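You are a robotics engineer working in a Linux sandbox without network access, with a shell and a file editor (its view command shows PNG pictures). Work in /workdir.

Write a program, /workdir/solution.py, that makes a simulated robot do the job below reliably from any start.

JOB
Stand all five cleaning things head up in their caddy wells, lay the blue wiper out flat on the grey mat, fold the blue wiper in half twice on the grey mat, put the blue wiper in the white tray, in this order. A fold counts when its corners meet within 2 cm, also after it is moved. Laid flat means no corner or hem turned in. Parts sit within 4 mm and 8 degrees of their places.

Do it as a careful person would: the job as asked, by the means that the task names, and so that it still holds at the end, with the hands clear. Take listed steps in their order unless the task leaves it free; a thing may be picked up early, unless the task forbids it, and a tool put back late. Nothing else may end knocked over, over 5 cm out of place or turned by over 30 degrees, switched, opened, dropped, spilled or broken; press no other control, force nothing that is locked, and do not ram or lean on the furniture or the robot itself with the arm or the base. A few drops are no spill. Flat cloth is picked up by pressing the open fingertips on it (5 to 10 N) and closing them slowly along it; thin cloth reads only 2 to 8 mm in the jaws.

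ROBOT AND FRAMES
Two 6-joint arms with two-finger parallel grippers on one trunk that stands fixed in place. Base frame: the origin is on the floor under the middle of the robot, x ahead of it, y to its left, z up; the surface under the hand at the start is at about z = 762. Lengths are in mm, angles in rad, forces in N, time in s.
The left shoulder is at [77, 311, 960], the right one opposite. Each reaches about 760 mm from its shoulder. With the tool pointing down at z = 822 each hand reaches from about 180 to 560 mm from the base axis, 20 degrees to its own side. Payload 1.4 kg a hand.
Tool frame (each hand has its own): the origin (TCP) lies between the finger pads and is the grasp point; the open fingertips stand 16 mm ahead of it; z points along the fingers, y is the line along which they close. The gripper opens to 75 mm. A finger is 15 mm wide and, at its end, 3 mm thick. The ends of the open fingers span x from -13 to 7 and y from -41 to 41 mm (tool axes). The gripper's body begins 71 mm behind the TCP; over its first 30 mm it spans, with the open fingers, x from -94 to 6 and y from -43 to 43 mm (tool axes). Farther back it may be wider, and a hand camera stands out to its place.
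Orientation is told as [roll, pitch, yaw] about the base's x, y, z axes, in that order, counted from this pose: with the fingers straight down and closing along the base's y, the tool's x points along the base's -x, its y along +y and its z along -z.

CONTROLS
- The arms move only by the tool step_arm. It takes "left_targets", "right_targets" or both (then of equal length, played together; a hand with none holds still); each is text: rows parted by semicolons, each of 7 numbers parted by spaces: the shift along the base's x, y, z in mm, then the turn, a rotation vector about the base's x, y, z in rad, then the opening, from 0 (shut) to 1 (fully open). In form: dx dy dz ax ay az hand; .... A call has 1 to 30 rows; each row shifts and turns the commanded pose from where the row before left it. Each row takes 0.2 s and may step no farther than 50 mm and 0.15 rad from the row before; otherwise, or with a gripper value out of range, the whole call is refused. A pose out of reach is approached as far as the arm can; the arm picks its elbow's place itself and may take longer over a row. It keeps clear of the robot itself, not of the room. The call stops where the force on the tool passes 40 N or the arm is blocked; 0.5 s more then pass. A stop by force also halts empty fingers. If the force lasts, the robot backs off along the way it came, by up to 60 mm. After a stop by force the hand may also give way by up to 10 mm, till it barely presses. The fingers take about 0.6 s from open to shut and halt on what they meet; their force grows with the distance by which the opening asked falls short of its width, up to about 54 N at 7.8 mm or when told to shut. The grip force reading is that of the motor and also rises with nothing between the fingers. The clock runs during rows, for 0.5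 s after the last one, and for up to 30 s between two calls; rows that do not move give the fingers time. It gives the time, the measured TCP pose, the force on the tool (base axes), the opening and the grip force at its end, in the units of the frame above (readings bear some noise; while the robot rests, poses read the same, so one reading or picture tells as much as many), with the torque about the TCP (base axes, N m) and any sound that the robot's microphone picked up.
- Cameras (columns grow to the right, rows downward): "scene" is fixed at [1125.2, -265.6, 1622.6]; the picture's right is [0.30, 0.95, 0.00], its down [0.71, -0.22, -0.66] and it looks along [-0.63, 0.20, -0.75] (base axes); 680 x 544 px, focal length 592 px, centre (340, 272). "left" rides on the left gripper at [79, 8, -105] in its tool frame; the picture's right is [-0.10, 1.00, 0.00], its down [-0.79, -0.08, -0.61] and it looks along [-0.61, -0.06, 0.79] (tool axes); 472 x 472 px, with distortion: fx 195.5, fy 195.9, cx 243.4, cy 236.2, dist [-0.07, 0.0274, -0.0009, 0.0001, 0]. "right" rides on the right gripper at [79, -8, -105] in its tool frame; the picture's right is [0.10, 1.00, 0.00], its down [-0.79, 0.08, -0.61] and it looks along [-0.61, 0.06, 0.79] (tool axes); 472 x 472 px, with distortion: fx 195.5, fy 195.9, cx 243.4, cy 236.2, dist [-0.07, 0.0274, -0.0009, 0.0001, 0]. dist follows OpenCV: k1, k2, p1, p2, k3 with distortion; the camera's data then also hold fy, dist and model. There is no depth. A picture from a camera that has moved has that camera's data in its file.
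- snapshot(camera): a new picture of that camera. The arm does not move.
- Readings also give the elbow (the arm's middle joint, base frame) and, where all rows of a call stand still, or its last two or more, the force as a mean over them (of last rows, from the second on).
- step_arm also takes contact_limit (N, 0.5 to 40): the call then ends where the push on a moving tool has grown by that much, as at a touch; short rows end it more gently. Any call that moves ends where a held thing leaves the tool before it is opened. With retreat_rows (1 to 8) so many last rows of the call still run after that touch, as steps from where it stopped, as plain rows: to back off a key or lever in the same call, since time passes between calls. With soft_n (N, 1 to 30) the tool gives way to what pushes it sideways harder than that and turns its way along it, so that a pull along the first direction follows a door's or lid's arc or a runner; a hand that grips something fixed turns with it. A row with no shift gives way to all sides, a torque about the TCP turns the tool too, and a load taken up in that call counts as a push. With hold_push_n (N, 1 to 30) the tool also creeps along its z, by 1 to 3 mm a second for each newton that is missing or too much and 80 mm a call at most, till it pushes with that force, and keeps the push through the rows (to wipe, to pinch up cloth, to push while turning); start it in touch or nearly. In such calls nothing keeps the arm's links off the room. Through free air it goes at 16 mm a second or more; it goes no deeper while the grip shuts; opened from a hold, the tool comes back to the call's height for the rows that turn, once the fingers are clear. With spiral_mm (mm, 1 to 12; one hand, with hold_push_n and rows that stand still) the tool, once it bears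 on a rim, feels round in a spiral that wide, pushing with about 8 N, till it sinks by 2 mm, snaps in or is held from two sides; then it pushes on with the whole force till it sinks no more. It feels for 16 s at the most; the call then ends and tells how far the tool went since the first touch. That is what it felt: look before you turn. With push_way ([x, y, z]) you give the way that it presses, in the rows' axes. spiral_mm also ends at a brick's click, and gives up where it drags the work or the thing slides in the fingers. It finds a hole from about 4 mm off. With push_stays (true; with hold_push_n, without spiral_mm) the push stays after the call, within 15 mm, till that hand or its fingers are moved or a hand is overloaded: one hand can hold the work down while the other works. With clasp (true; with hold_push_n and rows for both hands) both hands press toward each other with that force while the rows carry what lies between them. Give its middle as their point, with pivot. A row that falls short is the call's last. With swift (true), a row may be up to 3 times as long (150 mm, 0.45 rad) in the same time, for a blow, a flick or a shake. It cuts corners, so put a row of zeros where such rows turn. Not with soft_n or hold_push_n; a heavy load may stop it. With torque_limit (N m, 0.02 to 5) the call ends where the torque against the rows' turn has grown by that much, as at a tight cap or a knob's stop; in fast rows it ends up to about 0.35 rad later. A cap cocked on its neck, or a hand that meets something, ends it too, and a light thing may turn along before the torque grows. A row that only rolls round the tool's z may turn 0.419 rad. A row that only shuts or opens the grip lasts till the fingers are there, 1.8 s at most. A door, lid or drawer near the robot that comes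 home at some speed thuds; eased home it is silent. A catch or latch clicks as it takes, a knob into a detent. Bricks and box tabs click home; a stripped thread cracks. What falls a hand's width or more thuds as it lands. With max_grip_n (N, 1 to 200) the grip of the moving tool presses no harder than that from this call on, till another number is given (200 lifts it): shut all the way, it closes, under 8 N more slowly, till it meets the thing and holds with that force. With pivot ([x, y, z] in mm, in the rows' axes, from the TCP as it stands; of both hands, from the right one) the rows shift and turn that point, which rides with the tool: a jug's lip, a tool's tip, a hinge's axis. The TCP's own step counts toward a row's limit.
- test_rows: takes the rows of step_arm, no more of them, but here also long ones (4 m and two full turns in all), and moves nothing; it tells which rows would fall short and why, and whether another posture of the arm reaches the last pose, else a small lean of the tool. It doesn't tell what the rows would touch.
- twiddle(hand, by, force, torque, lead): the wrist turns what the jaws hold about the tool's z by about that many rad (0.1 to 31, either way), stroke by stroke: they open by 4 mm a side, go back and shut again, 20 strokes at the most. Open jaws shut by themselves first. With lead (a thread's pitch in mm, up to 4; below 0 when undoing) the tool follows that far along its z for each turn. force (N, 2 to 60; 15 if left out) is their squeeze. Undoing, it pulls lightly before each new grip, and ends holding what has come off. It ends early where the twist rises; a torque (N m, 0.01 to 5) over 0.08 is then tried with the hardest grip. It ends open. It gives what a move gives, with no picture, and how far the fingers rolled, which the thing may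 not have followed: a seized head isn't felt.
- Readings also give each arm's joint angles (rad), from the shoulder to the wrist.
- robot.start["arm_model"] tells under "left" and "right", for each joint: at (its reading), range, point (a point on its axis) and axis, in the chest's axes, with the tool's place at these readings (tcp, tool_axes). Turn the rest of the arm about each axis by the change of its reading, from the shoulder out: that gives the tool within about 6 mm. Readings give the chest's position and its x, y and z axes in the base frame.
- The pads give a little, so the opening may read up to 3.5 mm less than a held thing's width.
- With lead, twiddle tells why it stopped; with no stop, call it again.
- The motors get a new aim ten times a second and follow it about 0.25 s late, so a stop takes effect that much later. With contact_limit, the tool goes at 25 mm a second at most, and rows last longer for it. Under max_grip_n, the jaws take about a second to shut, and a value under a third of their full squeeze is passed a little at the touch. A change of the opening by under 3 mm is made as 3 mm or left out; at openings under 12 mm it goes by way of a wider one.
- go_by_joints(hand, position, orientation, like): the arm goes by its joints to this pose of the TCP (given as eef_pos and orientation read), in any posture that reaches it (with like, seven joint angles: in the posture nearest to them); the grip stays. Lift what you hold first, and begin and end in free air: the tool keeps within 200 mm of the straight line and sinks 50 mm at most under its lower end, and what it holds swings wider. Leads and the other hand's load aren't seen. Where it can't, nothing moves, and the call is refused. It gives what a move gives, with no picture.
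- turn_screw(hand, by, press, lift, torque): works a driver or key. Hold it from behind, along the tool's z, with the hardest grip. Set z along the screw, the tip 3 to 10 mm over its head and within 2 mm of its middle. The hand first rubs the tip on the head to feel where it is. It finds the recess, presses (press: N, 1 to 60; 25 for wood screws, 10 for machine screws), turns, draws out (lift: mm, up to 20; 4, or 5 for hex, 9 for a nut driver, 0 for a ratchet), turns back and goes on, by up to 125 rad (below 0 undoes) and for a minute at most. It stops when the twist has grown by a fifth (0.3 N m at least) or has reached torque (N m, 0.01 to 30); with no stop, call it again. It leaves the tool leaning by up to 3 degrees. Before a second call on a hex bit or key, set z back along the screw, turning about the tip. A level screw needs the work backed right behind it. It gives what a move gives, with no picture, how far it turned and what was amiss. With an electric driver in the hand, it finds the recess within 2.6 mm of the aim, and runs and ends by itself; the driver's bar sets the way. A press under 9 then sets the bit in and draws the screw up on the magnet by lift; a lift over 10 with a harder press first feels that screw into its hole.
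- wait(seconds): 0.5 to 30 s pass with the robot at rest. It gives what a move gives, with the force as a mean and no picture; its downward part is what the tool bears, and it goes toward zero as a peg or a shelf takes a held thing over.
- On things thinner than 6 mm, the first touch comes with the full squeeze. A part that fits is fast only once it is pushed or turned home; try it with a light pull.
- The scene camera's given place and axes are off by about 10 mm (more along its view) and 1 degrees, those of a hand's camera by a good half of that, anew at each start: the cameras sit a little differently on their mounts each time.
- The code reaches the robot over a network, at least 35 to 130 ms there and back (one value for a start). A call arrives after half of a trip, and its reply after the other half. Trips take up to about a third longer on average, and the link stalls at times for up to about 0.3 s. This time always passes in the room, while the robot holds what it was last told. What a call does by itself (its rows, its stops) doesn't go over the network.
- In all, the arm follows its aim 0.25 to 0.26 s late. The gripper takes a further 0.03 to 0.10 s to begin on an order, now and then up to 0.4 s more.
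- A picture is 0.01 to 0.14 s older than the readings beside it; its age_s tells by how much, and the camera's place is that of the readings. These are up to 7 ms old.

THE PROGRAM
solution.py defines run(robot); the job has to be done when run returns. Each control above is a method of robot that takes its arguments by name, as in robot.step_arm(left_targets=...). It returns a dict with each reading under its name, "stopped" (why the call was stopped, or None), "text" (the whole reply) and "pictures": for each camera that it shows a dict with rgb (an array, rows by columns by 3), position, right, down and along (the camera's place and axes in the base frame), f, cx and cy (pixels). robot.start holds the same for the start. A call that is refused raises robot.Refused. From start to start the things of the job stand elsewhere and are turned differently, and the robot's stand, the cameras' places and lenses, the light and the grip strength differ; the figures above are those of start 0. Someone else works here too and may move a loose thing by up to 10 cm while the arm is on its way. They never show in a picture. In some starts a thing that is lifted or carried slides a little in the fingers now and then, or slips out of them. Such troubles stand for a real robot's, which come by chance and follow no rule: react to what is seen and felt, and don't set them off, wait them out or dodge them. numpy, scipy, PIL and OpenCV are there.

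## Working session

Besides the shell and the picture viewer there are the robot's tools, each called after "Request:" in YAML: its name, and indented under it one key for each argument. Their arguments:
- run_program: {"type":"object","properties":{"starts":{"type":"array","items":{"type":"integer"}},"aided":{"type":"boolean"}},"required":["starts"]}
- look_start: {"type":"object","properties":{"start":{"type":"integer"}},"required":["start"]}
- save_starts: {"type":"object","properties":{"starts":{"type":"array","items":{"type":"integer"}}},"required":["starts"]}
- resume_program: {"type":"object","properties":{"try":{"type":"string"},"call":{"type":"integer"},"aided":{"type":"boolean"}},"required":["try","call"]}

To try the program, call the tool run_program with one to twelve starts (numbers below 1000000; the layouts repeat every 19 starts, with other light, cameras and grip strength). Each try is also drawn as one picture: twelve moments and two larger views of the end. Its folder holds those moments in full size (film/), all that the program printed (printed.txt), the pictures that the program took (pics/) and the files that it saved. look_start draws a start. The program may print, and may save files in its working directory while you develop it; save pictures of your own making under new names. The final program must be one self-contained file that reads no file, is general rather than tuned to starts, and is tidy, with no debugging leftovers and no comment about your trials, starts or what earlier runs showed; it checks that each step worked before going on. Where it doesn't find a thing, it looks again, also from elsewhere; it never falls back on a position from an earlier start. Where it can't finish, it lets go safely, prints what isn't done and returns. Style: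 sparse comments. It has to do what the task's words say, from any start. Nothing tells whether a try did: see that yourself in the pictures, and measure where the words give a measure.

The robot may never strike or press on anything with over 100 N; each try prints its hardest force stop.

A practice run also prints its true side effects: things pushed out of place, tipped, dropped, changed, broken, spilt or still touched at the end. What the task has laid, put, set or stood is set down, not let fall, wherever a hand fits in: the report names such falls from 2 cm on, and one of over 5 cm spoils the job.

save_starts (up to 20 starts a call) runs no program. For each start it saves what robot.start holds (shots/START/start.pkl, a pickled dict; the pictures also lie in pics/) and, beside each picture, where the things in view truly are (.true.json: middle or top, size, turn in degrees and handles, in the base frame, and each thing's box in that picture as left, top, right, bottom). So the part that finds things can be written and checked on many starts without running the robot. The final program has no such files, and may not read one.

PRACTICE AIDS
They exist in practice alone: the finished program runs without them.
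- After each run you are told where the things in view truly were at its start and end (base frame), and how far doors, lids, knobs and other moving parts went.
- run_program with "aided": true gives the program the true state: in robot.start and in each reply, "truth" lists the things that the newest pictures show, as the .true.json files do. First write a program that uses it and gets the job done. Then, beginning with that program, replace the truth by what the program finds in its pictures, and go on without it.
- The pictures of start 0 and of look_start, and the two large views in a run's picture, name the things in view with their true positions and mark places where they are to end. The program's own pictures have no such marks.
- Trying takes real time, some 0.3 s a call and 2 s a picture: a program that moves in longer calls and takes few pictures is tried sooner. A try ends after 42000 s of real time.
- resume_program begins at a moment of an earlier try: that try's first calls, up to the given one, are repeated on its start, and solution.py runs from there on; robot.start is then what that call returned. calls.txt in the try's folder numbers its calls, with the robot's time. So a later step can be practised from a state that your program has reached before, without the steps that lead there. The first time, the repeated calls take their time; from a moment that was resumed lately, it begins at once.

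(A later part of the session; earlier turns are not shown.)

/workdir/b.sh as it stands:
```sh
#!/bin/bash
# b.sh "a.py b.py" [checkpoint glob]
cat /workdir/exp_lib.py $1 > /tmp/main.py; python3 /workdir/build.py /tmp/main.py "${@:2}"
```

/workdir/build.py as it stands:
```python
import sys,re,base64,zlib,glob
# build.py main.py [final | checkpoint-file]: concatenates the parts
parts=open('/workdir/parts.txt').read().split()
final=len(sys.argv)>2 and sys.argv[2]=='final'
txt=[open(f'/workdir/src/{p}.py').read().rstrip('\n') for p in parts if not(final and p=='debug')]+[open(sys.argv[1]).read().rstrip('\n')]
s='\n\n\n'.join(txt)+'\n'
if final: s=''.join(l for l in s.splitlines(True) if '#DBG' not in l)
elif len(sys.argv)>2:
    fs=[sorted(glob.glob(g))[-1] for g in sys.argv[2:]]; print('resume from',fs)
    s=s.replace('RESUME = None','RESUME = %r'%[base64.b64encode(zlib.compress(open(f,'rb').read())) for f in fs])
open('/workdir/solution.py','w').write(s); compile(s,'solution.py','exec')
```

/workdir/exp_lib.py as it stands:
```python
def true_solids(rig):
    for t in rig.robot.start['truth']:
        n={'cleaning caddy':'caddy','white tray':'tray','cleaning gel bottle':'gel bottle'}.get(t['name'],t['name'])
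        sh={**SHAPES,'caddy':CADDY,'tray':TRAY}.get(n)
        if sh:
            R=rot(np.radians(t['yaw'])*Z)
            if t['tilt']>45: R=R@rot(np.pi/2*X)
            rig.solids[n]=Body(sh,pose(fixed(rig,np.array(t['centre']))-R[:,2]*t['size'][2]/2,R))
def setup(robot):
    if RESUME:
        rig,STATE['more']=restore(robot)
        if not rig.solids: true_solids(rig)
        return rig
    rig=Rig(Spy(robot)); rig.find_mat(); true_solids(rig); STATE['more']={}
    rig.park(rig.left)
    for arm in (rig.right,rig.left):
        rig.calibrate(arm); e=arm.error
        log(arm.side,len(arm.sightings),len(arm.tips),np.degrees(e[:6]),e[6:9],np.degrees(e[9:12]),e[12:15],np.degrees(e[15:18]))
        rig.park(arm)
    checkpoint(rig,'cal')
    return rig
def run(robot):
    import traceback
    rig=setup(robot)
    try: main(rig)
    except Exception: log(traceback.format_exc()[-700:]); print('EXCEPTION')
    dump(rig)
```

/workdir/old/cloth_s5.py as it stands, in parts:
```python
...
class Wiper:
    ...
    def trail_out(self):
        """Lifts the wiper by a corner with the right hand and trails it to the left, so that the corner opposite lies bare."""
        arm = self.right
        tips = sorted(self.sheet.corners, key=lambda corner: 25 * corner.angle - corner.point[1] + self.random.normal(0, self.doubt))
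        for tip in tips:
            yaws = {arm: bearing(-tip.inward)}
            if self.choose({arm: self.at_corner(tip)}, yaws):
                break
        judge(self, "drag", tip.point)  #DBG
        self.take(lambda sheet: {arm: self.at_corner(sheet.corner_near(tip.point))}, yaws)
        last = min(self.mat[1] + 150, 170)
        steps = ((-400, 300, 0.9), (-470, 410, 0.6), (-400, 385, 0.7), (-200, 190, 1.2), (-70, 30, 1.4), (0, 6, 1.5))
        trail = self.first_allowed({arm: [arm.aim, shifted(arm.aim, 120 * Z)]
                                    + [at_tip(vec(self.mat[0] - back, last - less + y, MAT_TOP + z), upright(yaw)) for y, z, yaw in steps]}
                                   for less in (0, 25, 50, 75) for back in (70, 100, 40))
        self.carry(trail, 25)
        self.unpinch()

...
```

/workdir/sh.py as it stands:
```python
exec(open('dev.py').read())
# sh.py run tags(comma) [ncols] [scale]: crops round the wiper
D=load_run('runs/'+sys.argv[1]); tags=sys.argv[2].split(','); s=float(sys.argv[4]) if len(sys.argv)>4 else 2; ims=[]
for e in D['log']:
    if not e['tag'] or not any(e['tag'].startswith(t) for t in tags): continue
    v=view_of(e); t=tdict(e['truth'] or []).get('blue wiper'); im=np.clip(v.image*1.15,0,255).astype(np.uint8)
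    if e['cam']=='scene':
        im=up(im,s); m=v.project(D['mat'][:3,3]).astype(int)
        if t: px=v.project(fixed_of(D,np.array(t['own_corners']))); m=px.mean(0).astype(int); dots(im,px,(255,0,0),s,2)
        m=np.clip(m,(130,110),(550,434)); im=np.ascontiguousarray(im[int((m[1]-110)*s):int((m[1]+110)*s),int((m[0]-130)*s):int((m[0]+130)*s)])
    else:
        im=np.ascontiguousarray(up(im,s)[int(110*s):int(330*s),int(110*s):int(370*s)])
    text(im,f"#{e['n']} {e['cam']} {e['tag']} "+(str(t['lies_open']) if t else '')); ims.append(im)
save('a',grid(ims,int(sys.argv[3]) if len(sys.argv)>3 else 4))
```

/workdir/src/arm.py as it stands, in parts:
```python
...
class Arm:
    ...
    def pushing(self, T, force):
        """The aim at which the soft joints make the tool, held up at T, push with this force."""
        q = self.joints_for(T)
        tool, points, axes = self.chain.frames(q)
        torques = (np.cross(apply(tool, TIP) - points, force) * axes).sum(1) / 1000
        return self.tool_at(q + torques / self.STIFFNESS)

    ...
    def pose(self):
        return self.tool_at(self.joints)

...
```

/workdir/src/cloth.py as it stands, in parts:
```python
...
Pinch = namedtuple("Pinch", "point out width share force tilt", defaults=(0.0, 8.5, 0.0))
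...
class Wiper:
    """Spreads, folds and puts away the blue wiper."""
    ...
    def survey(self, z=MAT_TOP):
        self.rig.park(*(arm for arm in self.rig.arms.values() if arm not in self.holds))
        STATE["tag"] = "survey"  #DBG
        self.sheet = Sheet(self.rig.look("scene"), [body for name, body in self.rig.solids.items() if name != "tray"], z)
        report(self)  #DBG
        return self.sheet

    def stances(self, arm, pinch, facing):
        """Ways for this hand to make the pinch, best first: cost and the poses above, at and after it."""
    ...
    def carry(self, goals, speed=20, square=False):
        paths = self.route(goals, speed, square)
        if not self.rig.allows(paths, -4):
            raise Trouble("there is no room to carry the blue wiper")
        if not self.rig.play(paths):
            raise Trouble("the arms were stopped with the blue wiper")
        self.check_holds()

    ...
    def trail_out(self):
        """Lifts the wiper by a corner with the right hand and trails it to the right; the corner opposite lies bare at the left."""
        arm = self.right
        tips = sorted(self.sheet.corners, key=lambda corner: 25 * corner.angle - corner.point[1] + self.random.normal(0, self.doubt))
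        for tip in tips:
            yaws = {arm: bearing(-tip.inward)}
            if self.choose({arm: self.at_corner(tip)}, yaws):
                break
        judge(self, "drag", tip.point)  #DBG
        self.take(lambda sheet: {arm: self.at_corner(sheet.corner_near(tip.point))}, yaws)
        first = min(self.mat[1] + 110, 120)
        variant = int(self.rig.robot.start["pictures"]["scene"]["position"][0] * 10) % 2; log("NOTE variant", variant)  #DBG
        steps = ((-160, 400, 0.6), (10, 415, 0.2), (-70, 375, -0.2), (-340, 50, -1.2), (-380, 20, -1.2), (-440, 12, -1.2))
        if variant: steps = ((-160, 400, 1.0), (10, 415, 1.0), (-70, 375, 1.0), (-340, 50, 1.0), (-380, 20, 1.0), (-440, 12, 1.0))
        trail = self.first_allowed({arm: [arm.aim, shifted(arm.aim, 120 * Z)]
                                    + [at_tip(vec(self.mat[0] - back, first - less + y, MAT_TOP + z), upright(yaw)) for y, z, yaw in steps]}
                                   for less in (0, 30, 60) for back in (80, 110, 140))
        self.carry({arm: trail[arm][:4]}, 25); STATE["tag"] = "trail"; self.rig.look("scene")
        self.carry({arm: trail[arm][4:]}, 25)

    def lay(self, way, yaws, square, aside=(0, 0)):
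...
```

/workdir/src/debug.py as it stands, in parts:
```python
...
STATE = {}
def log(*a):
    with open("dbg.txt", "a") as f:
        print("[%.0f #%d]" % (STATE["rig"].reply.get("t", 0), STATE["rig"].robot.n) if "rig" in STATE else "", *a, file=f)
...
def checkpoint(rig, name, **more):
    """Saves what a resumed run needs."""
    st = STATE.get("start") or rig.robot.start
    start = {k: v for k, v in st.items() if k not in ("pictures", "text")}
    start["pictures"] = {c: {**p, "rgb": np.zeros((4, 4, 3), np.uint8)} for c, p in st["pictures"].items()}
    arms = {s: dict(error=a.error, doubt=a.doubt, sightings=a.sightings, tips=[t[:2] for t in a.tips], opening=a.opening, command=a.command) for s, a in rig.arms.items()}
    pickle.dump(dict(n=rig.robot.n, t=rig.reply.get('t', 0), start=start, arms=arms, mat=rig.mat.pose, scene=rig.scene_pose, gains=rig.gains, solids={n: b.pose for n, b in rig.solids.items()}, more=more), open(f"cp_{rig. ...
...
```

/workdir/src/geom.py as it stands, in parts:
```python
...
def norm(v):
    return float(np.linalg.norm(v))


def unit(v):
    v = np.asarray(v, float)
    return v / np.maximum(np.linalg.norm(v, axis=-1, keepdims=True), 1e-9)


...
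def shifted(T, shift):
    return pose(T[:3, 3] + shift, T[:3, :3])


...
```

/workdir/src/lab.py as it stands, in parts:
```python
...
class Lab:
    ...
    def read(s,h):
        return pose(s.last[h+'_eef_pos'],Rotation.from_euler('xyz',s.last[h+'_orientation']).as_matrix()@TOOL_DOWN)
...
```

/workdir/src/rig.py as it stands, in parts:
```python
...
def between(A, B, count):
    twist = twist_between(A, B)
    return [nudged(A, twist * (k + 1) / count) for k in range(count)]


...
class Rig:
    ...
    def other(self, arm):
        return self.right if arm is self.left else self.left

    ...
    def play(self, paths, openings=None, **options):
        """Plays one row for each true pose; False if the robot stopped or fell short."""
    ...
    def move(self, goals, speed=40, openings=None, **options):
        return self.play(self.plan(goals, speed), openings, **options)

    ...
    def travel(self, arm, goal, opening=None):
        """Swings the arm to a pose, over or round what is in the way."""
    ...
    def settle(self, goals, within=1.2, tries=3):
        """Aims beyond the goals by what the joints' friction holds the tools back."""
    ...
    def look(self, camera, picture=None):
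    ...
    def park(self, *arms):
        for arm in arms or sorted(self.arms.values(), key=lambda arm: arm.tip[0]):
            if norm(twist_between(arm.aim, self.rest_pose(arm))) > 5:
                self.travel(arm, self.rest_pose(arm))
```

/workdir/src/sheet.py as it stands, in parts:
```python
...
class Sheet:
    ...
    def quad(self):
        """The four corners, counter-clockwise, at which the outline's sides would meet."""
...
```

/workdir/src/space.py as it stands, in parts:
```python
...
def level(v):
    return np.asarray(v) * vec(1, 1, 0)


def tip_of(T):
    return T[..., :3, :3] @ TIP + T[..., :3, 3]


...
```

View /workdir/v/a1.png

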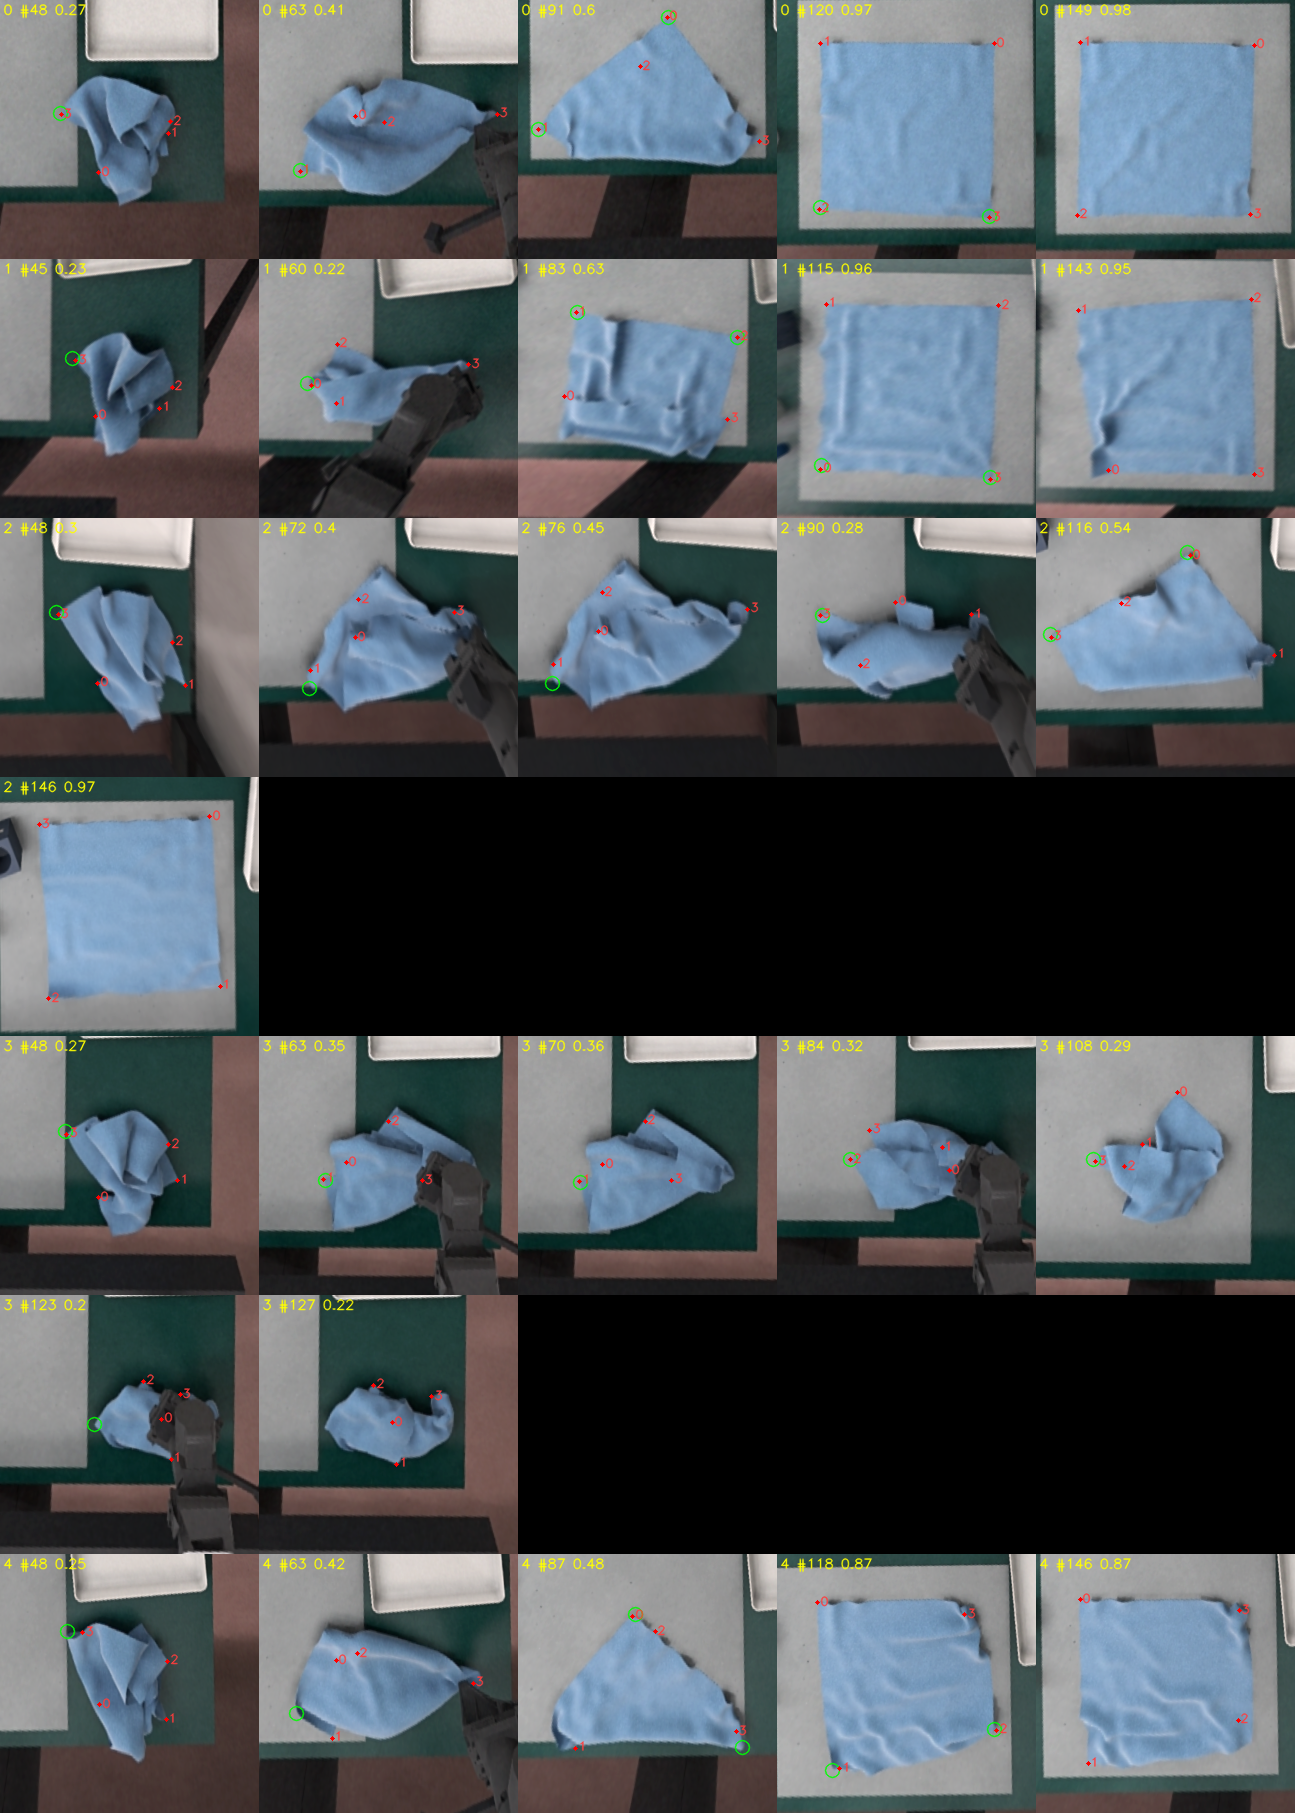

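View /workdir/v/a.png

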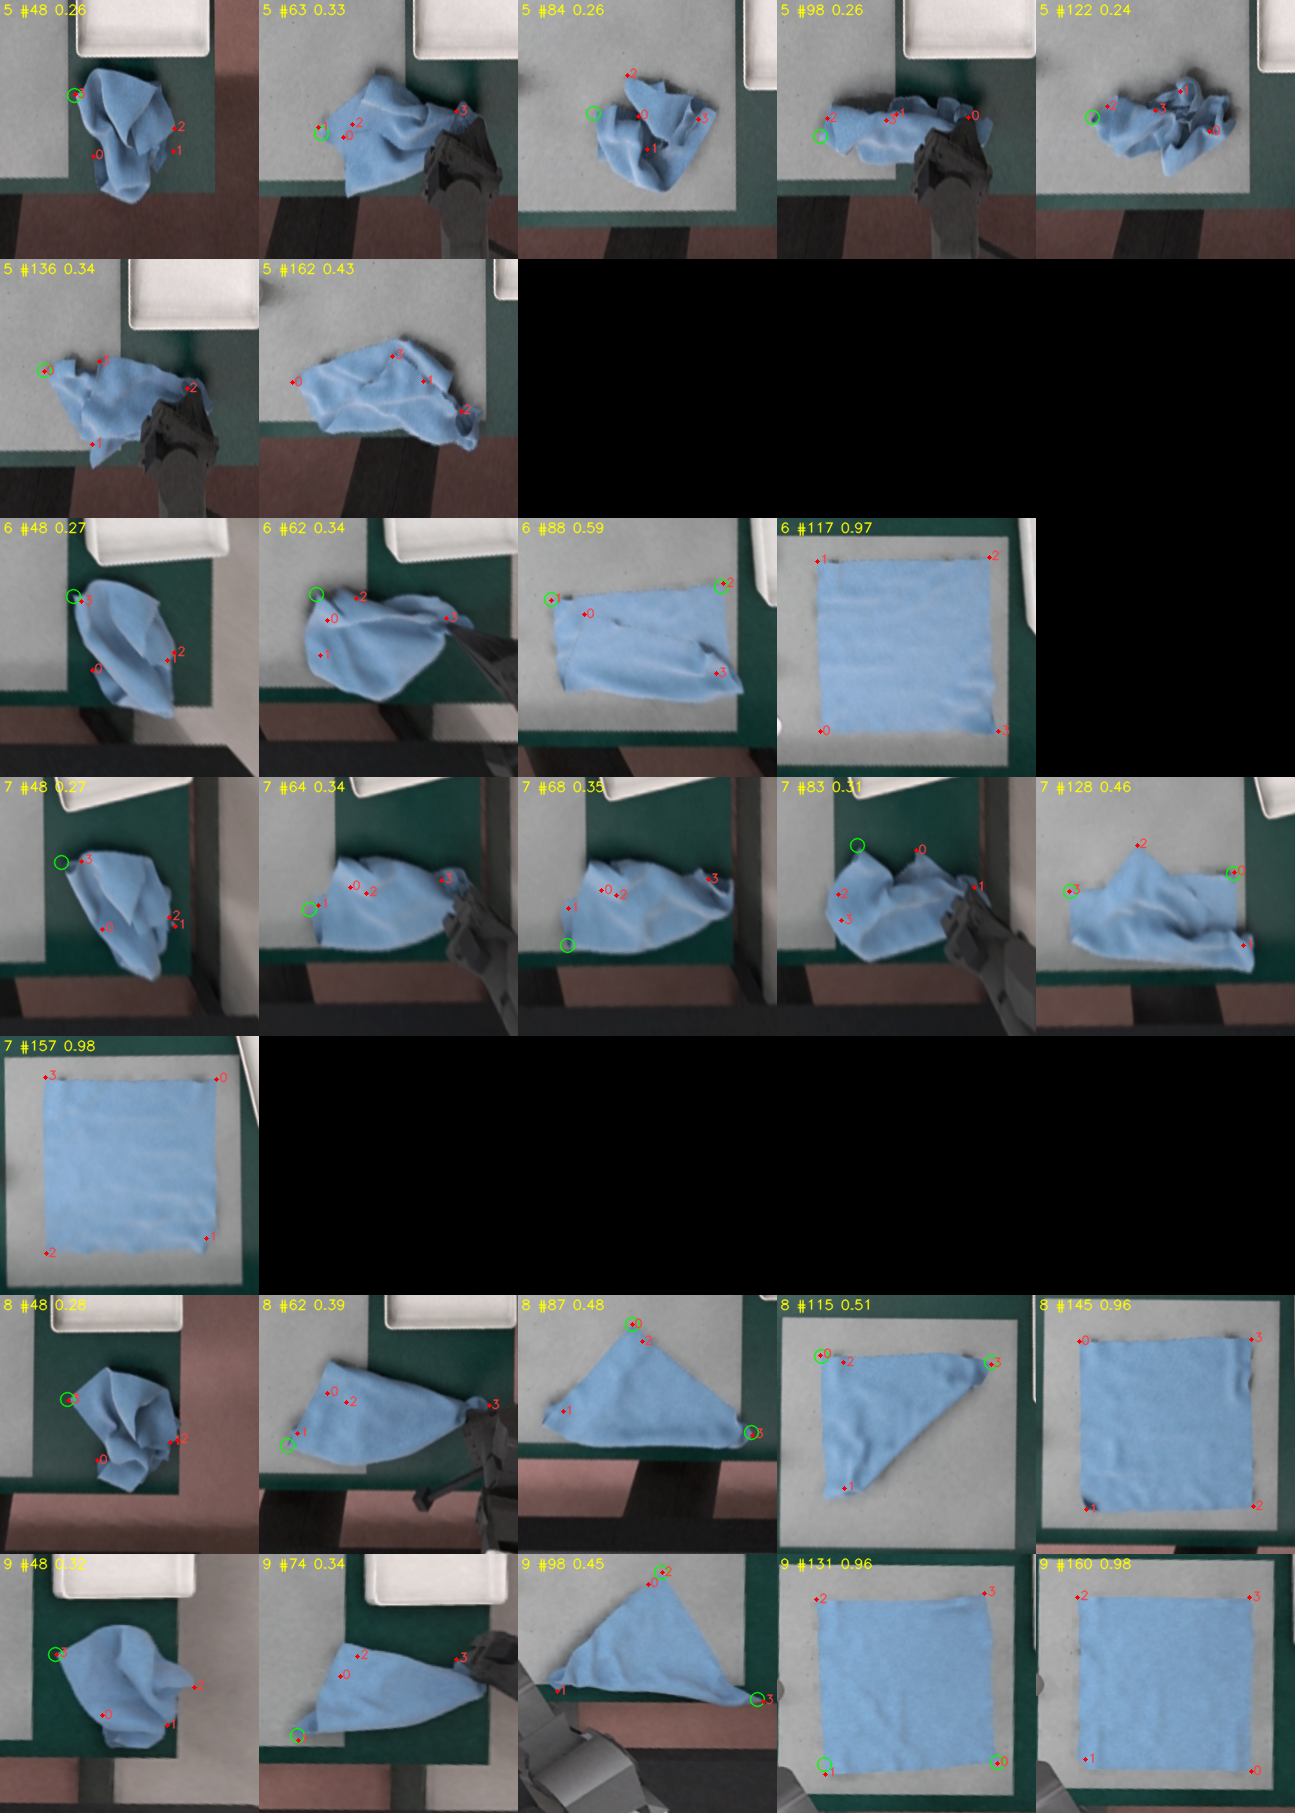

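```bash
cd /workdir
python3 - <<'E'
import re
s=open('src/cloth.py').read()
s=s.replace('''        variant = int(self.rig.robot.start["pictures"]["scene"]["position"][0] * 10) % 2; log("NOTE variant", variant)  #DBG
''','')
s=s.replace('''        if variant: steps = ((-160, 400, 1.0), (10, 415, 1.0), (-70, 375, 1.0), (-340, 50, 1.0), (-380, 20, 1.0), (-440, 12, 1.0))
''','')
s=s.replace('''        self.carry({arm: trail[arm][:4]}, 25); STATE["tag"] = "trail"; self.rig.look("scene")
        self.carry({arm: trail[arm][4:]}, 25)
''','''        self.carry(trail, 25)
''')
open('src/cloth.py','w').write(s)
E
ls runs/040_start{0,2,6,7,8,9}/cp*; grep -h SURVEY runs/040_start{0,2,6,7,8,9}/dbg.txt | grep -v "open 0.[2-6]"; cat dev.py; cat src/cam.py
```

```text
runs/040_start0/cp_0047_cal.pkl
runs/040_start0/cp_0048_spread.pkl
runs/040_start0/cp_0091_spread.pkl
runs/040_start0/cp_0120_spread.pkl
runs/040_start0/cp_0149_spread.pkl
runs/040_start2/cp_0047_cal.pkl
runs/040_start2/cp_0048_spread.pkl
runs/040_start2/cp_0076_spread.pkl
runs/040_start2/cp_0116_spread.pkl
runs/040_start2/cp_0146_spread.pkl
runs/040_start6/cp_0047_cal.pkl
runs/040_start6/cp_0048_spread.pkl
runs/040_start6/cp_0088_spread.pkl
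runs/040_start6/cp_0117_flat.pkl
runs/040_start7/cp_0047_cal.pkl
runs/040_start7/cp_0048_spread.pkl
runs/040_start7/cp_0068_spread.pkl
runs/040_start7/cp_0128_spread.pkl
runs/040_start7/cp_0157_spread.pkl
runs/040_start8/cp_0047_cal.pkl
runs/040_start8/cp_0048_spread.pkl
runs/040_start8/cp_0087_spread.pkl
runs/040_start8/cp_0115_spread.pkl
runs/040_start8/cp_0145_spread.pkl
runs/040_start9/cp_0047_cal.pkl
runs/040_start9/cp_0048_spread.pkl
runs/040_start9/cp_0098_spread.pkl
runs/040_start9/cp_0131_spread.pkl
runs/040_start9/cp_0160_spread.pkl
[191 #120] SURVEY open 0.97 area 0.98 misfit [12.6  4.7] quad [289. 296. 292. 281.] D [294. 410. 293. 284. 412. 290.] z [2. 4. 2. 5.] top 772.0
[232 #149] SURVEY open 0.98 area 1.00 misfit [4.3 3.5] quad [290. 291. 294. 291.] D [294. 417. 288. 294. 412. 295.] z [2. 4. 2. 2.] top 771.0
[252 #146] SURVEY open 0.97 area 0.99 misfit [8.  5.4] quad [286. 286. 292. 296.] D [288. 399. 290. 292. 414. 280.] z [ 2.  2. 16.  4.] top 777.0
[183 #117] SURVEY open 0.97 area 0.98 misfit [6.8 9.4] quad [288. 287. 291. 289.] D [290. 413. 287. 292. 394. 274.] z [ 2.  2.  2. 22.] top 784.0
[262 #157] SURVEY open 0.98 area 0.97 misfit [11.4 12. ] quad [286. 283. 293. 291.] D [271. 413. 290. 274. 387. 298.] z [2. 2. 4. 2.] top 772.0
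[221 #145] SURVEY open 0.96 area 0.98 misfit [6.8 9.6] quad [291. 291. 288. 287.] D [272. 408. 293. 277. 389. 285.] z [ 4. 22.  2.  3.] top 783.0
[201 #131] SURVEY open 0.96 area 0.97 misfit [15.9 11.7] quad [288. 278. 293. 296.] D [290. 411. 289. 296. 409. 285.] z [6. 2. 2. 2.] top 773.0
[241 #160] SURVEY open 0.98 area 0.99 misfit [ 4.1 10.8] quad [290. 290. 294. 292.] D [281. 417. 295. 276. 392. 293.] z [3. 2. 2. 2.] top 770.0
import pickle,sys,glob,os,json
for f in open('/workdir/parts.txt').read().split(): exec(open(f'/workdir/src/{f}.py').read())
np.set_printoptions(precision=2,suppress=True,linewidth=170)
def save(name,im): cv2.imwrite('/workdir/v/'+name+'.png',np.ascontiguousarray(im[...,::-1]) if im.ndim==3 else im)
def grid(ims,nc):
    H=max(i.shape[0] for i in ims);W=max(i.shape[1] for i in ims); nr=(len(ims)+nc-1)//nc
    M=np.zeros((nr*H,nc*W,3),np.uint8)
    for k,im in enumerate(ims):
        if im.ndim==2: im=np.dstack([im]*3)
        M[k//nc*H:k//nc*H+im.shape[0],k%nc*W:k%nc*W+im.shape[1]]=im
    return M
def dots(im,px,col,s=1,r=1):
    for p in np.asarray(px).reshape(-1,2):
        if np.abs(p).max()<5000: cv2.circle(im,(int(round((p[0]+.5)*s-.5)),int(round((p[1]+.5)*s-.5))),r,col,-1)
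def up(im,s): return cv2.resize(im,None,fx=s,fy=s,interpolation=cv2.INTER_CUBIC)
def truth_pose(t):
    n=t['name']; c=np.array(t['centre']); L=t['size'][2]; yaw=np.radians(t['yaw'])
    R=rot(yaw*Z)
    if t['tilt']>45: R=R@rot(np.pi/2*X)
    return pose(c-R[:,2]*L/2,R)
def tdict(tr): return {t['name'].replace('cleaning gel','gel'):t for t in tr}
def outline_im(v,bodies,s=3,reach=2,box=None,others=()):
    im=up(np.clip(v.image,0,255).astype(np.uint8),s); allp=[]
    for b in bodies:
        p=b.shape.outline(apply(inv(b.pose),v.eye))[0]; w=apply(b.pose,p); w=w[~hidden(w,v.eye,[x for x in (*bodies,*others) if x.shape.length>3])]
        px=v.project(w); px=px[v.shows(px)]; allp.append(px); dots(im,px,(255,0,0),s)
        m=match_outline(v,b,reach,[x for x in (*bodies,*others) if x.shape.length>3])
        if m is not None: dots(im,m[1],(0,255,0),s)
    if box=='auto':
        a=np.concatenate(allp)
        if len(a): lo=np.maximum(a.min(0)-12,0).astype(int); hi=(a.max(0)+12).astype(int); im=im[lo[1]*s:hi[1]*s,lo[0]*s:hi[0]*s]
    return im
def load_run(d):
    D=pickle.load(open(d+'/log.pkl','rb'))
    files={}
    for f in sorted(glob.glob(d+'/pics/*.png')):
        b=os.path.basename(f)
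        if not b.startswith('000'): files.setdefault(b[4:-4],[]).append(f)
    cnt={}
    for e in D['log']:
        cnt[e['cam']]=cnt.get(e['cam'],0)+1
    idx={c:len(files[c])-cnt[c] for c in cnt}
    for e in D['log']:
        e['file']=files[e['cam']][idx[e['cam']]]; idx[e['cam']]+=1
    return D
def view_of(e):
    v=View({**e['lens'],'rgb':cv2.imread(e['file'])[...,::-1]},e['gain']); v.pose=e['pose']; v.name=e['cam']; return v
def lines(im,px,col,s=1,closed=False,w=1):
    cv2.polylines(im,[np.round(((np.asarray(px)+.5)*s-.5)*16).astype(np.int32)],closed,col,w,cv2.LINE_AA,4)
def text(im,t,p=(3,14),col=(255,255,0),sc=0.45):
    cv2.putText(im,str(t),(int(p[0]),int(p[1])),cv2.FONT_HERSHEY_SIMPLEX,sc,col,1,cv2.LINE_AA)
def fixed_of(D,p):
    c=np.array(next(t for t in D['start']['truth'] if t['name']=='grey mat')['top']); c[2]=MAT_TOP
    return apply(D['mat']@inv(pose(c)),p)
def top_view(v,centre,half=240,cell=1.0,z=763):
    a=np.arange(half,-half,-cell); P=np.zeros((len(a),len(a),3)); P[...,0]=centre[0]+a[:,None]; P[...,1]=centre[1]+a[None,:]; P[...,2]=z
    return np.clip(v.sample(v.project(P)),0,255).astype(np.uint8), (lambda p:(np.array(centre[:2])+half-np.asarray(p)[...,:2])[...,::-1]/cell)
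def cloth_sheet(d,tags=None,top=True,cell=1.3,cams=('scene',)):
    D=load_run(d); ims=[]
    for e in D['log']:
        if e['cam'] not in cams or not e['tag'] or (tags and not any(e['tag'].startswith(t) for t in tags)): continue
        v=view_of(e); t=tdict(e['truth'] or []).get('blue wiper')
        if top: im,f=top_view(v,D['mat'][:3,3],cell=cell)
        else: im=np.clip(v.image,0,255).astype(np.uint8); f=v.project
        im=np.ascontiguousarray(im)
        if t:
            c=fixed_of(D,np.array(t['own_corners']))
            for k,p in enumerate(c):
                q=f(v.on_level(v.project(p),763)) if top else f(p); dots(im,q,(255,0,0),r=2); text(im,k,q+3,(255,60,60))
        text(im,f"{d[5:]} #{e['n']} {e['tag']} "+(str(t['lies_open']) if t else '')); ims.append(im)
    return ims
# Ranges of log(red / green), log(blue / green) and brightness, where the mat reads (140, 140, 140).
COLOURS = {
    "mat": ((-0.08, 0.10), (-0.07, 0.07), (80, 215)),
    "table": ((-1.6, -0.13), (-0.25, 0.03), (12, 170)),
    "wiper": ((-0.85, -0.15), (0.14, 0.50), (28, 255)),
    "slate": ((-0.22, 0.00), (0.10, 0.32), (50, 215)),
    "white": ((-0.13, 0.12), (-0.10, 0.08), (70, 260)),
    "tray": ((-0.06, 0.12), (-0.09, 0.06), (95, 260)),
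    "frosted": ((-0.15, 0.15), (-0.10, 0.08), (45, 220)),
    "black": ((-0.10, 0.25), (-0.08, 0.22), (5, 95)),
    "green": ((-1.8, -0.35), (-0.9, -0.33), (25, 170)),
    "orange": ((0.25, 1.3), (-1.9, -0.35), (55, 260)),
    "yellow": ((-0.03, 0.20), (-2.2, -0.50), (70, 260)),
    "blue": ((-2.6, -0.45), (0.28, 1.0), (35, 260)),
    "bristle": ((0.08, 0.28), (-0.50, -0.16), (50, 235)),
}


def likeness(rgb, colour):
    red, green, blue = (rgb[..., k] + 6.0 for k in range(3))
    value = np.maximum(np.maximum(red, green), blue) - 6.0
    soft = 0.035 + 1.2 / green
    (r0, r1), (b0, b1), (v0, v1) = COLOURS[colour]
    r, b = np.log(red / green), np.log(blue / green)
    out = (np.maximum(np.maximum(r0 - r, r - r1), 0) ** 2 + np.maximum(np.maximum(b0 - b, b - b1), 0) ** 2) / soft ** 2
    out += (np.maximum(v0 - value, 0) / (0.15 * v0)) ** 2 + (np.maximum(value - v1, 0) / (0.1 * v1)) ** 2
    return np.exp(-0.5 * out)


class View:
    """A colour-balanced picture with its lens and the camera's pose."""

    def __init__(self, picture, gain=(1.06, 1.0, 1.0)):
        self.raw = np.asarray(picture["rgb"])
        self.height, self.width = self.raw.shape[:2]
        axes = np.array([picture[k] for k in ("right", "down", "along")], float).T
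        self.told = pose(picture["position"], Rotation.from_matrix(axes).as_matrix())
        self.pose, self.spread = self.told, None
        self.focal = vec(picture["f"], picture.get("fy", picture["f"]))
        self.centre = vec(picture["cx"], picture["cy"]) - 0.5
        self.dist = np.array(picture.get("dist", [0] * 5), float)
        self.image = cv2.GaussianBlur(self.raw.astype(np.float32), (0, 0), 0.6) * np.float32(gain)
        self.covered = np.zeros((self.height, self.width), np.float32)
        self.maps = {}

    @property
    def eye(self):
        return self.pose[:3, 3]

    def distort(self, x, y):
        k1, k2, p1, p2, k3 = self.dist
        r2 = np.minimum(x * x + y * y, 5.0)
        gain = 1 + r2 * (k1 + r2 * (k2 + r2 * k3))
        return (x * gain + 2 * p1 * x * y + p2 * (r2 + 2 * x * x),
                y * gain + p1 * (r2 + 2 * y * y) + 2 * p2 * x * y)

    def pixels(self, local):
        depth = np.maximum(local[..., 2], 0.01)
        bent = self.distort(local[..., 0] / depth, local[..., 1] / depth)
        return np.stack(bent, -1) * self.focal + self.centre

    def project(self, points):
        return self.pixels(apply(inv(self.pose), points))

    def rays(self, pixels):
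        seen = (np.asarray(pixels, float) - self.centre) / self.focal
        flat = seen.copy()
        for _ in range(12):
            flat += 0.8 * (seen - np.stack(self.distort(flat[..., 0], flat[..., 1]), -1))
        return unit(np.concatenate([flat, np.ones_like(flat[..., :1])], -1)) @ self.pose[:3, :3].T

    def on_level(self, pixels, z):
        rays = self.rays(pixels)
        return self.eye + rays * (z - self.eye[2]) / np.minimum(rays[..., 2:], -1e-3)

    def sample(self, pixels, image=None):
        image = self.image if image is None else image
        shape = np.shape(pixels)[:-1]
        flat = np.clip(np.reshape(pixels, (-1, 2)), -10, 2000)
        padded = np.zeros(((len(flat) // 512 + 1) * 512, 2), np.float32)
        padded[:len(flat)] = flat
        got = cv2.remap(image, padded.reshape(-1, 512, 2), None, cv2.INTER_LINEAR, borderMode=cv2.BORDER_REPLICATE)
        return got.reshape(len(padded), -1)[:len(flat)].reshape(shape + image.shape[2:])

    def shows(self, pixels, border=3):
        inside = ((pixels[..., 0] > border) & (pixels[..., 0] < self.width - 1 - border)
                  & (pixels[..., 1] > border) & (pixels[..., 1] < self.height - 1 - border))
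        return inside & (self.sample(pixels, self.covered) < 0.5)

    def map(self, colour):
        if colour not in self.maps:
            self.maps[colour] = likeness(self.image, colour).astype(np.float32)
        return self.maps[colour]

    def evidence(self, points, colour):
        """How much the picture shows this colour at these places, and which of them it shows at all."""
        pixels = self.project(points)
        shown = self.shows(pixels)
        return self.sample(pixels, self.map(colour)) * shown, shown

    def cover(self, corners):
        """Marks what a convex solid with these corners hides."""
        local = apply(inv(self.pose), corners)
        pairs = np.triu_indices(len(local), 1)
        local = np.concatenate([local[pairs[0]] * f + local[pairs[1]] * (1 - f) for f in np.linspace(0, 1, 5)])
        local = local[local[:, 2] > 0.3 * np.linalg.norm(local, axis=1)]
        if len(local) > 2:
            hull = cv2.convexHull(np.round(self.pixels(local)).astype(np.int32))
            cv2.fillConvexPoly(self.covered, hull, 1.0)

    def cover_balls(self, centres, radii):
        for local, radius in zip(apply(inv(self.pose), centres), radii):
            if local[2] > 0.3 * norm(local):
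                size = self.focal[0] * (radius + 6) * norm(local) / local[2] ** 2
                cv2.circle(self.covered, tuple(int(round(v)) for v in self.pixels(local)), int(size) + 1, 1.0, -1)
```

```bash
cd /workdir && cat > exp_i.py <<'E'
def iron(w, point, out, force=5):
    rig = w.rig
    pinch = Pinch(point - 15 * out, out, 75, -1.0, force)
    for arm in sorted(rig.arms.values(), key=lambda arm: -arm.sign * point[1]):
        st = w.stances(arm, Pinch(point - 15 * out, out, 75, 1.0, force), None)
        if st: break
    else: log("NOTE no stance"); return
    above, end, begin = st[0][1]
    rig.park(rig.other(arm))
    rig.travel(arm, shifted(begin, 65 * Z), 0.0)
    STATE["tag"] = "hover"; rig.look(arm.side)
    low = shifted(begin, 12 * Z); rig.move({arm: low}, 20); rig.settle({arm: low}, 2.0, 2)
    lag = level(tip_of(arm.aim) - tip_of(low))
    path = [shifted(begin, lag)] + [shifted(arm.pushing(T, -force * Z), lag) for T in [begin, begin, *between(begin, end, 12)]]
    rig.play({arm: path[:3]}); STATE["tag"] = "pressed"; rig.look(arm.side); log("pressed", arm.tip - tip_of(begin), arm.force)
    rig.play({arm: path[3:]}, {arm: np.linspace(0, 1, 13)[1:]})
    STATE["tag"] = "opened"; rig.look(arm.side); log("opened", arm.tip - tip_of(end), arm.force)
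    rig.move({arm: shifted(end, 65 * Z)}, 15); STATE["tag"] = "lifted"; rig.look(arm.side)
def main(rig):
    w = Wiper(rig); S = w.survey(); q = S.quad(); own = STATE['own']
    bad = [norm(own[np.linalg.norm(own - c, axis=1).argmin()] - c) for c in q]; log("NOTE bad", np.array(bad))
    for k in np.argsort(bad)[::-1][:2]:
        S = w.sheet; c = min(S.quad(), key=lambda c: norm(c - q[k]))
        iron(w, c, unit(c - S.middle)); w.survey()
    checkpoint(rig, 'ironed')
E
./b.sh exp_i.py 'runs/040_start6/cp_0117*' 'runs/040_start8/cp_0145*' 'runs/040_start2/cp_0146*' 'runs/040_start7/cp_0157*'
```

```text
resume from ['runs/040_start6/cp_0117_flat.pkl', 'runs/040_start8/cp_0145_spread.pkl', 'runs/040_start2/cp_0146_spread.pkl', 'runs/040_start7/cp_0157_spread.pkl']
```

Request:
resume_program:
  try: "040_start6"
  call: 117
  aided: true

```text
start 6: the program ran to its end; ended at 211 s after 24 calls; force stops 0; side effects: none; picture: runs/041_start6/film.png
truly, at the start (base frame, mm): cleaning caddy middle [584.0, 328.0, 778.0], turned 80.0 degrees; alcohol dispenser middle [381.0, 247.0, 806.0], turned -101.0 degrees; swab tube middle [445.0, 327.0, 803.0], turned 67.0 degrees; flux pen middle [197.0, 372.0, 768.0], turned -179.0 degrees; board brush middle [283.0, 325.0, 776.0], turned -1.0 degrees; cleaning gel bottle middle [290.0, 440.0, 804.0], turned 176.0 degrees; blue wiper middle [300.0, -296.0, 782.0], its own corners [[245.0, -243.0, 761.0], [271.0, -364.0, 768.0], [300.0, -360.0, 782.0], [360.0, -226.0, 760.0]], 27% lying open; grey mat top [405.0, 0.0, 762.0], turned -90.0 degrees; wiper tray top [564.0, -329.0, 764.0], turned -85.0 degrees; white plastic bag middle [631.0, 610.0, 788.0]
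truly, at the end (base frame, mm): cleaning caddy middle [584.0, 328.0, 778.0], turned 80.0 degrees; alcohol dispenser middle [381.0, 247.0, 806.0], turned -101.0 degrees; swab tube middle [445.0, 327.0, 803.0], turned 67.0 degrees; flux pen middle [197.0, 372.0, 768.0], turned -179.0 degrees; board brush middle [283.0, 325.0, 776.0], turned -1.0 degrees; cleaning gel bottle middle [290.0, 440.0, 804.0], turned 176.0 degrees; blue wiper middle [425.0, -104.0, 764.0], its own corners [[274.0, 37.0, 763.0], [566.0, 45.0, 763.0], [573.0, -220.0, 763.0], [304.0, -248.0, 782.0]], 94% lying open; grey mat top [405.0, 0.0, 762.0], turned -90.0 degrees; wiper tray top [564.0, -331.0, 764.0], turned -85.0 degrees; white tray middle [564.0, -331.0, 772.0], turned -85.0 degrees
```

```bash
cd /workdir; cat runs/041*/dbg.txt; rm -f v/a.png; python3 sh.py $(basename $(ls -d runs/041*)) survey,hover,pressed,opened,lifted 5 1.3
```

```text
[183 #118] SURVEY open 0.97 area 0.98 misfit [6.2 9.2] quad [288. 288. 291. 289.] D [290. 413. 287. 292. 394. 274.] z [ 2.  2.  2. 22.] top 784.0
[183 #118] NOTE bad [29.5  4.8  3.   4.1]
[189 #123] pressed [ 1.5 -0.5  3.9] [0.5 0.4 8.5]
[192 #125] opened [13.6 10.5  6.1] [1.9 1.4 8.9]
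[196 #129] SURVEY open 0.99 area 1.00 misfit [ 7.4 12.2] quad [290. 294. 294. 287.] D [289. 413. 289. 292. 401. 282.] z [ 2.  2.  2. 20.] top 782.0
[203 #135] pressed [-1.1  0.   3.2] [1.5 0.  7. ]
[206 #137] opened [-8.4  7.5  2.3] [-4.5  0.2  4.6]
[211 #141] SURVEY open 0.94 area 0.96 misfit [19.6  8.7] quad [292. 292. 274. 287.] D [292. 394. 287. 265. 394. 271.] z [ 2.  2.  2. 21.] top 782.0
```

View /workdir/v/a.png

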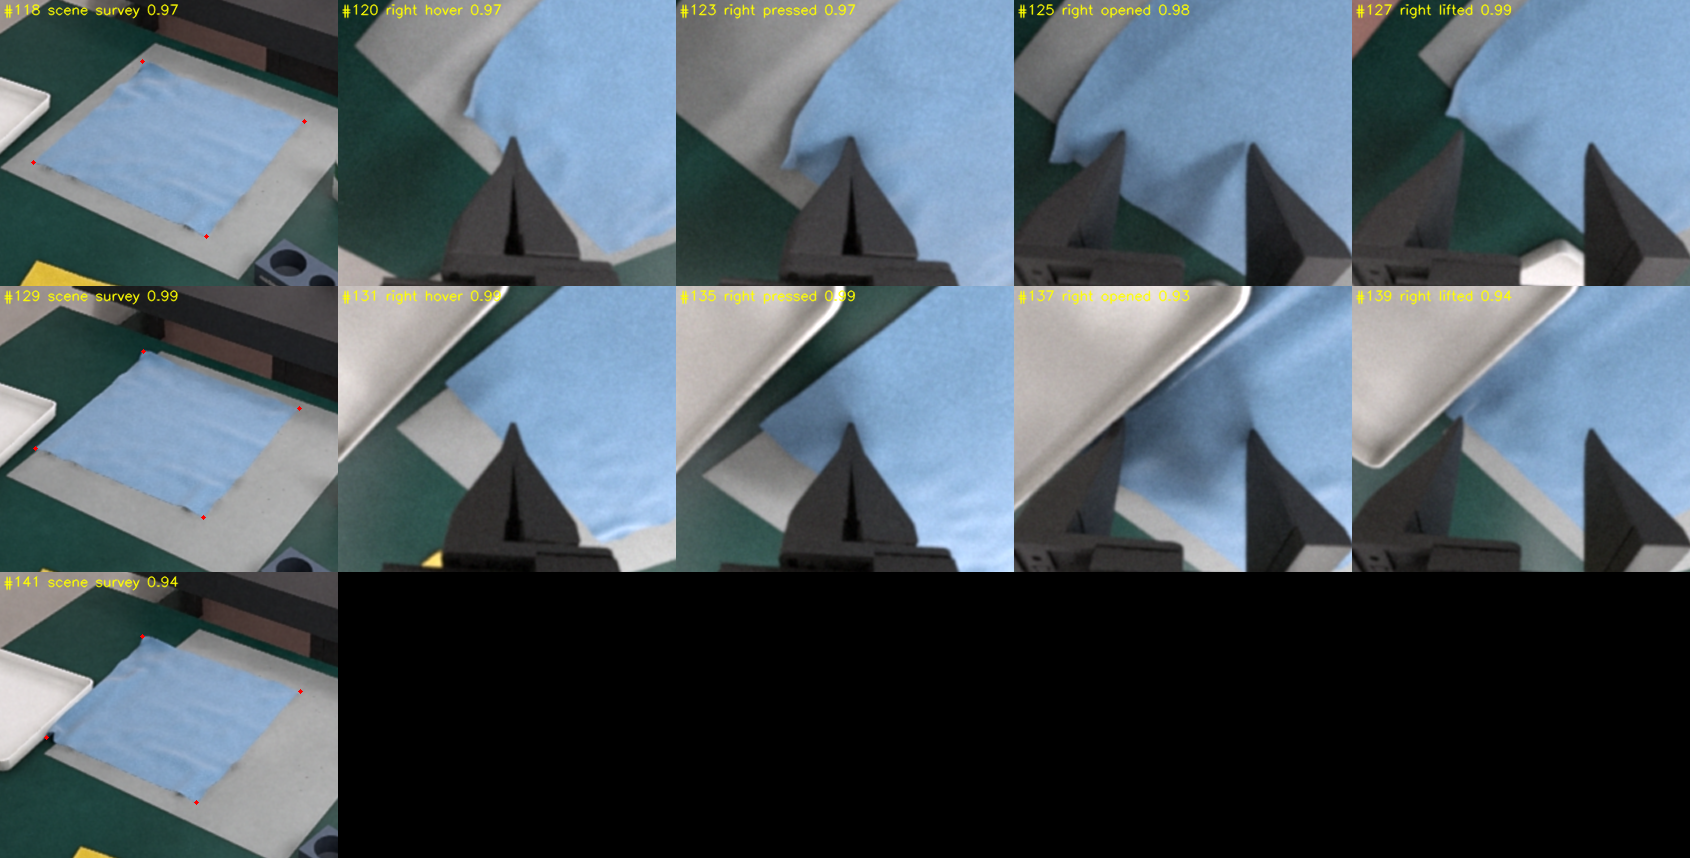

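```bash
cd /workdir && cat > exp_i.py <<'E'
def iron(w, point, out, force=5, tilt=-0.07):
    rig = w.rig
    for arm in sorted(rig.arms.values(), key=lambda arm: -arm.sign * point[1]):
        st = w.stances(arm, Pinch(point - 18 * out, out, 75, 1.0, force, tilt), None)
        if st: break
    else: log("NOTE no stance"); return
    above, end, begin = st[0][1]
    end = shifted(end, 37.5 * abs(tilt) * Z)
    rig.park(rig.other(arm))
    rig.travel(arm, shifted(begin, 65 * Z), 0.0)
    STATE["tag"] = "hover"; rig.look(arm.side)
    low = shifted(begin, 12 * Z); rig.move({arm: low}, 20); rig.settle({arm: low}, 2.0, 2)
    lag = level(tip_of(arm.aim) - tip_of(low))
    path = [shifted(begin, lag)] + [shifted(arm.pushing(T, -force * Z), lag) for T in [begin, begin, *between(begin, end, 12)]]
    rig.play({arm: path[:3]}); STATE["tag"] = "pressed"; rig.look(arm.side); log("pressed", arm.tip - tip_of(begin), arm.force, "tilt", arm.pose[2, 1], begin[2, 1])
    rig.play({arm: path[3:]}, {arm: np.linspace(0, 1, 13)[1:]})
    STATE["tag"] = "opened"; rig.look(arm.side); log("opened", arm.tip - tip_of(end), arm.force, "tilt", arm.pose[2, 1])
    rig.move({arm: shifted(end, 65 * Z)}, 15); STATE["tag"] = "lifted"; rig.look(arm.side)
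def main(rig):
    w = Wiper(rig); S = w.survey(); q = S.quad(); own = STATE['own']
    bad = [norm(own[np.linalg.norm(own - c, axis=1).argmin()] - c) for c in q]; log("NOTE bad", np.array(bad))
    for k in np.argsort(bad)[::-1][[0, 0, 1]]:
        S = w.sheet; c = min(S.quad(), key=lambda c: norm(c - q[k]))
        iron(w, c, unit(c - S.middle)); w.survey()
    checkpoint(rig, 'ironed')
E
./b.sh exp_i.py 'runs/040_start6/cp_0117*' 'runs/040_start8/cp_0145*' 'runs/040_start2/cp_0146*' 'runs/040_start7/cp_0157*'
```

```text
resume from ['runs/040_start6/cp_0117_flat.pkl', 'runs/040_start8/cp_0145_spread.pkl', 'runs/040_start2/cp_0146_spread.pkl', 'runs/040_start7/cp_0157_spread.pkl']
```

Request:
resume_program:
  try: "040_start6"
  call: 117
  aided: true

```text
start 6: the program ran to its end; ended at 224 s after 34 calls; force stops 0; side effects: none; picture: runs/042_start6/film.png
truly, at the start (base frame, mm): cleaning caddy middle [584.0, 328.0, 778.0], turned 80.0 degrees; alcohol dispenser middle [381.0, 247.0, 806.0], turned -101.0 degrees; swab tube middle [445.0, 327.0, 803.0], turned 67.0 degrees; flux pen middle [197.0, 372.0, 768.0], turned -179.0 degrees; board brush middle [283.0, 325.0, 776.0], turned -1.0 degrees; cleaning gel bottle middle [290.0, 440.0, 804.0], turned 176.0 degrees; blue wiper middle [300.0, -296.0, 782.0], its own corners [[245.0, -243.0, 761.0], [271.0, -364.0, 768.0], [300.0, -360.0, 782.0], [360.0, -226.0, 760.0]], 27% lying open; grey mat top [405.0, 0.0, 762.0], turned -90.0 degrees; wiper tray top [564.0, -329.0, 764.0], turned -85.0 degrees; white plastic bag middle [631.0, 610.0, 788.0]
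truly, at the end (base frame, mm): cleaning caddy middle [584.0, 328.0, 778.0], turned 80.0 degrees; alcohol dispenser middle [381.0, 247.0, 806.0], turned -101.0 degrees; swab tube middle [445.0, 327.0, 803.0], turned 67.0 degrees; flux pen middle [197.0, 372.0, 768.0], turned -179.0 degrees; board brush middle [283.0, 325.0, 776.0], turned -1.0 degrees; cleaning gel bottle middle [290.0, 440.0, 804.0], turned 176.0 degrees; blue wiper middle [416.0, -21.0, 764.0], its own corners [[269.0, 120.0, 763.0], [559.0, 126.0, 763.0], [566.0, -156.0, 763.0], [286.0, -163.0, 774.0]], 96% lying open; grey mat top [405.0, 0.0, 762.0], turned -90.0 degrees; wiper tray top [564.0, -329.0, 764.0], turned -85.0 degrees; white tray middle [564.0, -329.0, 772.0], turned -85.0 degrees
```

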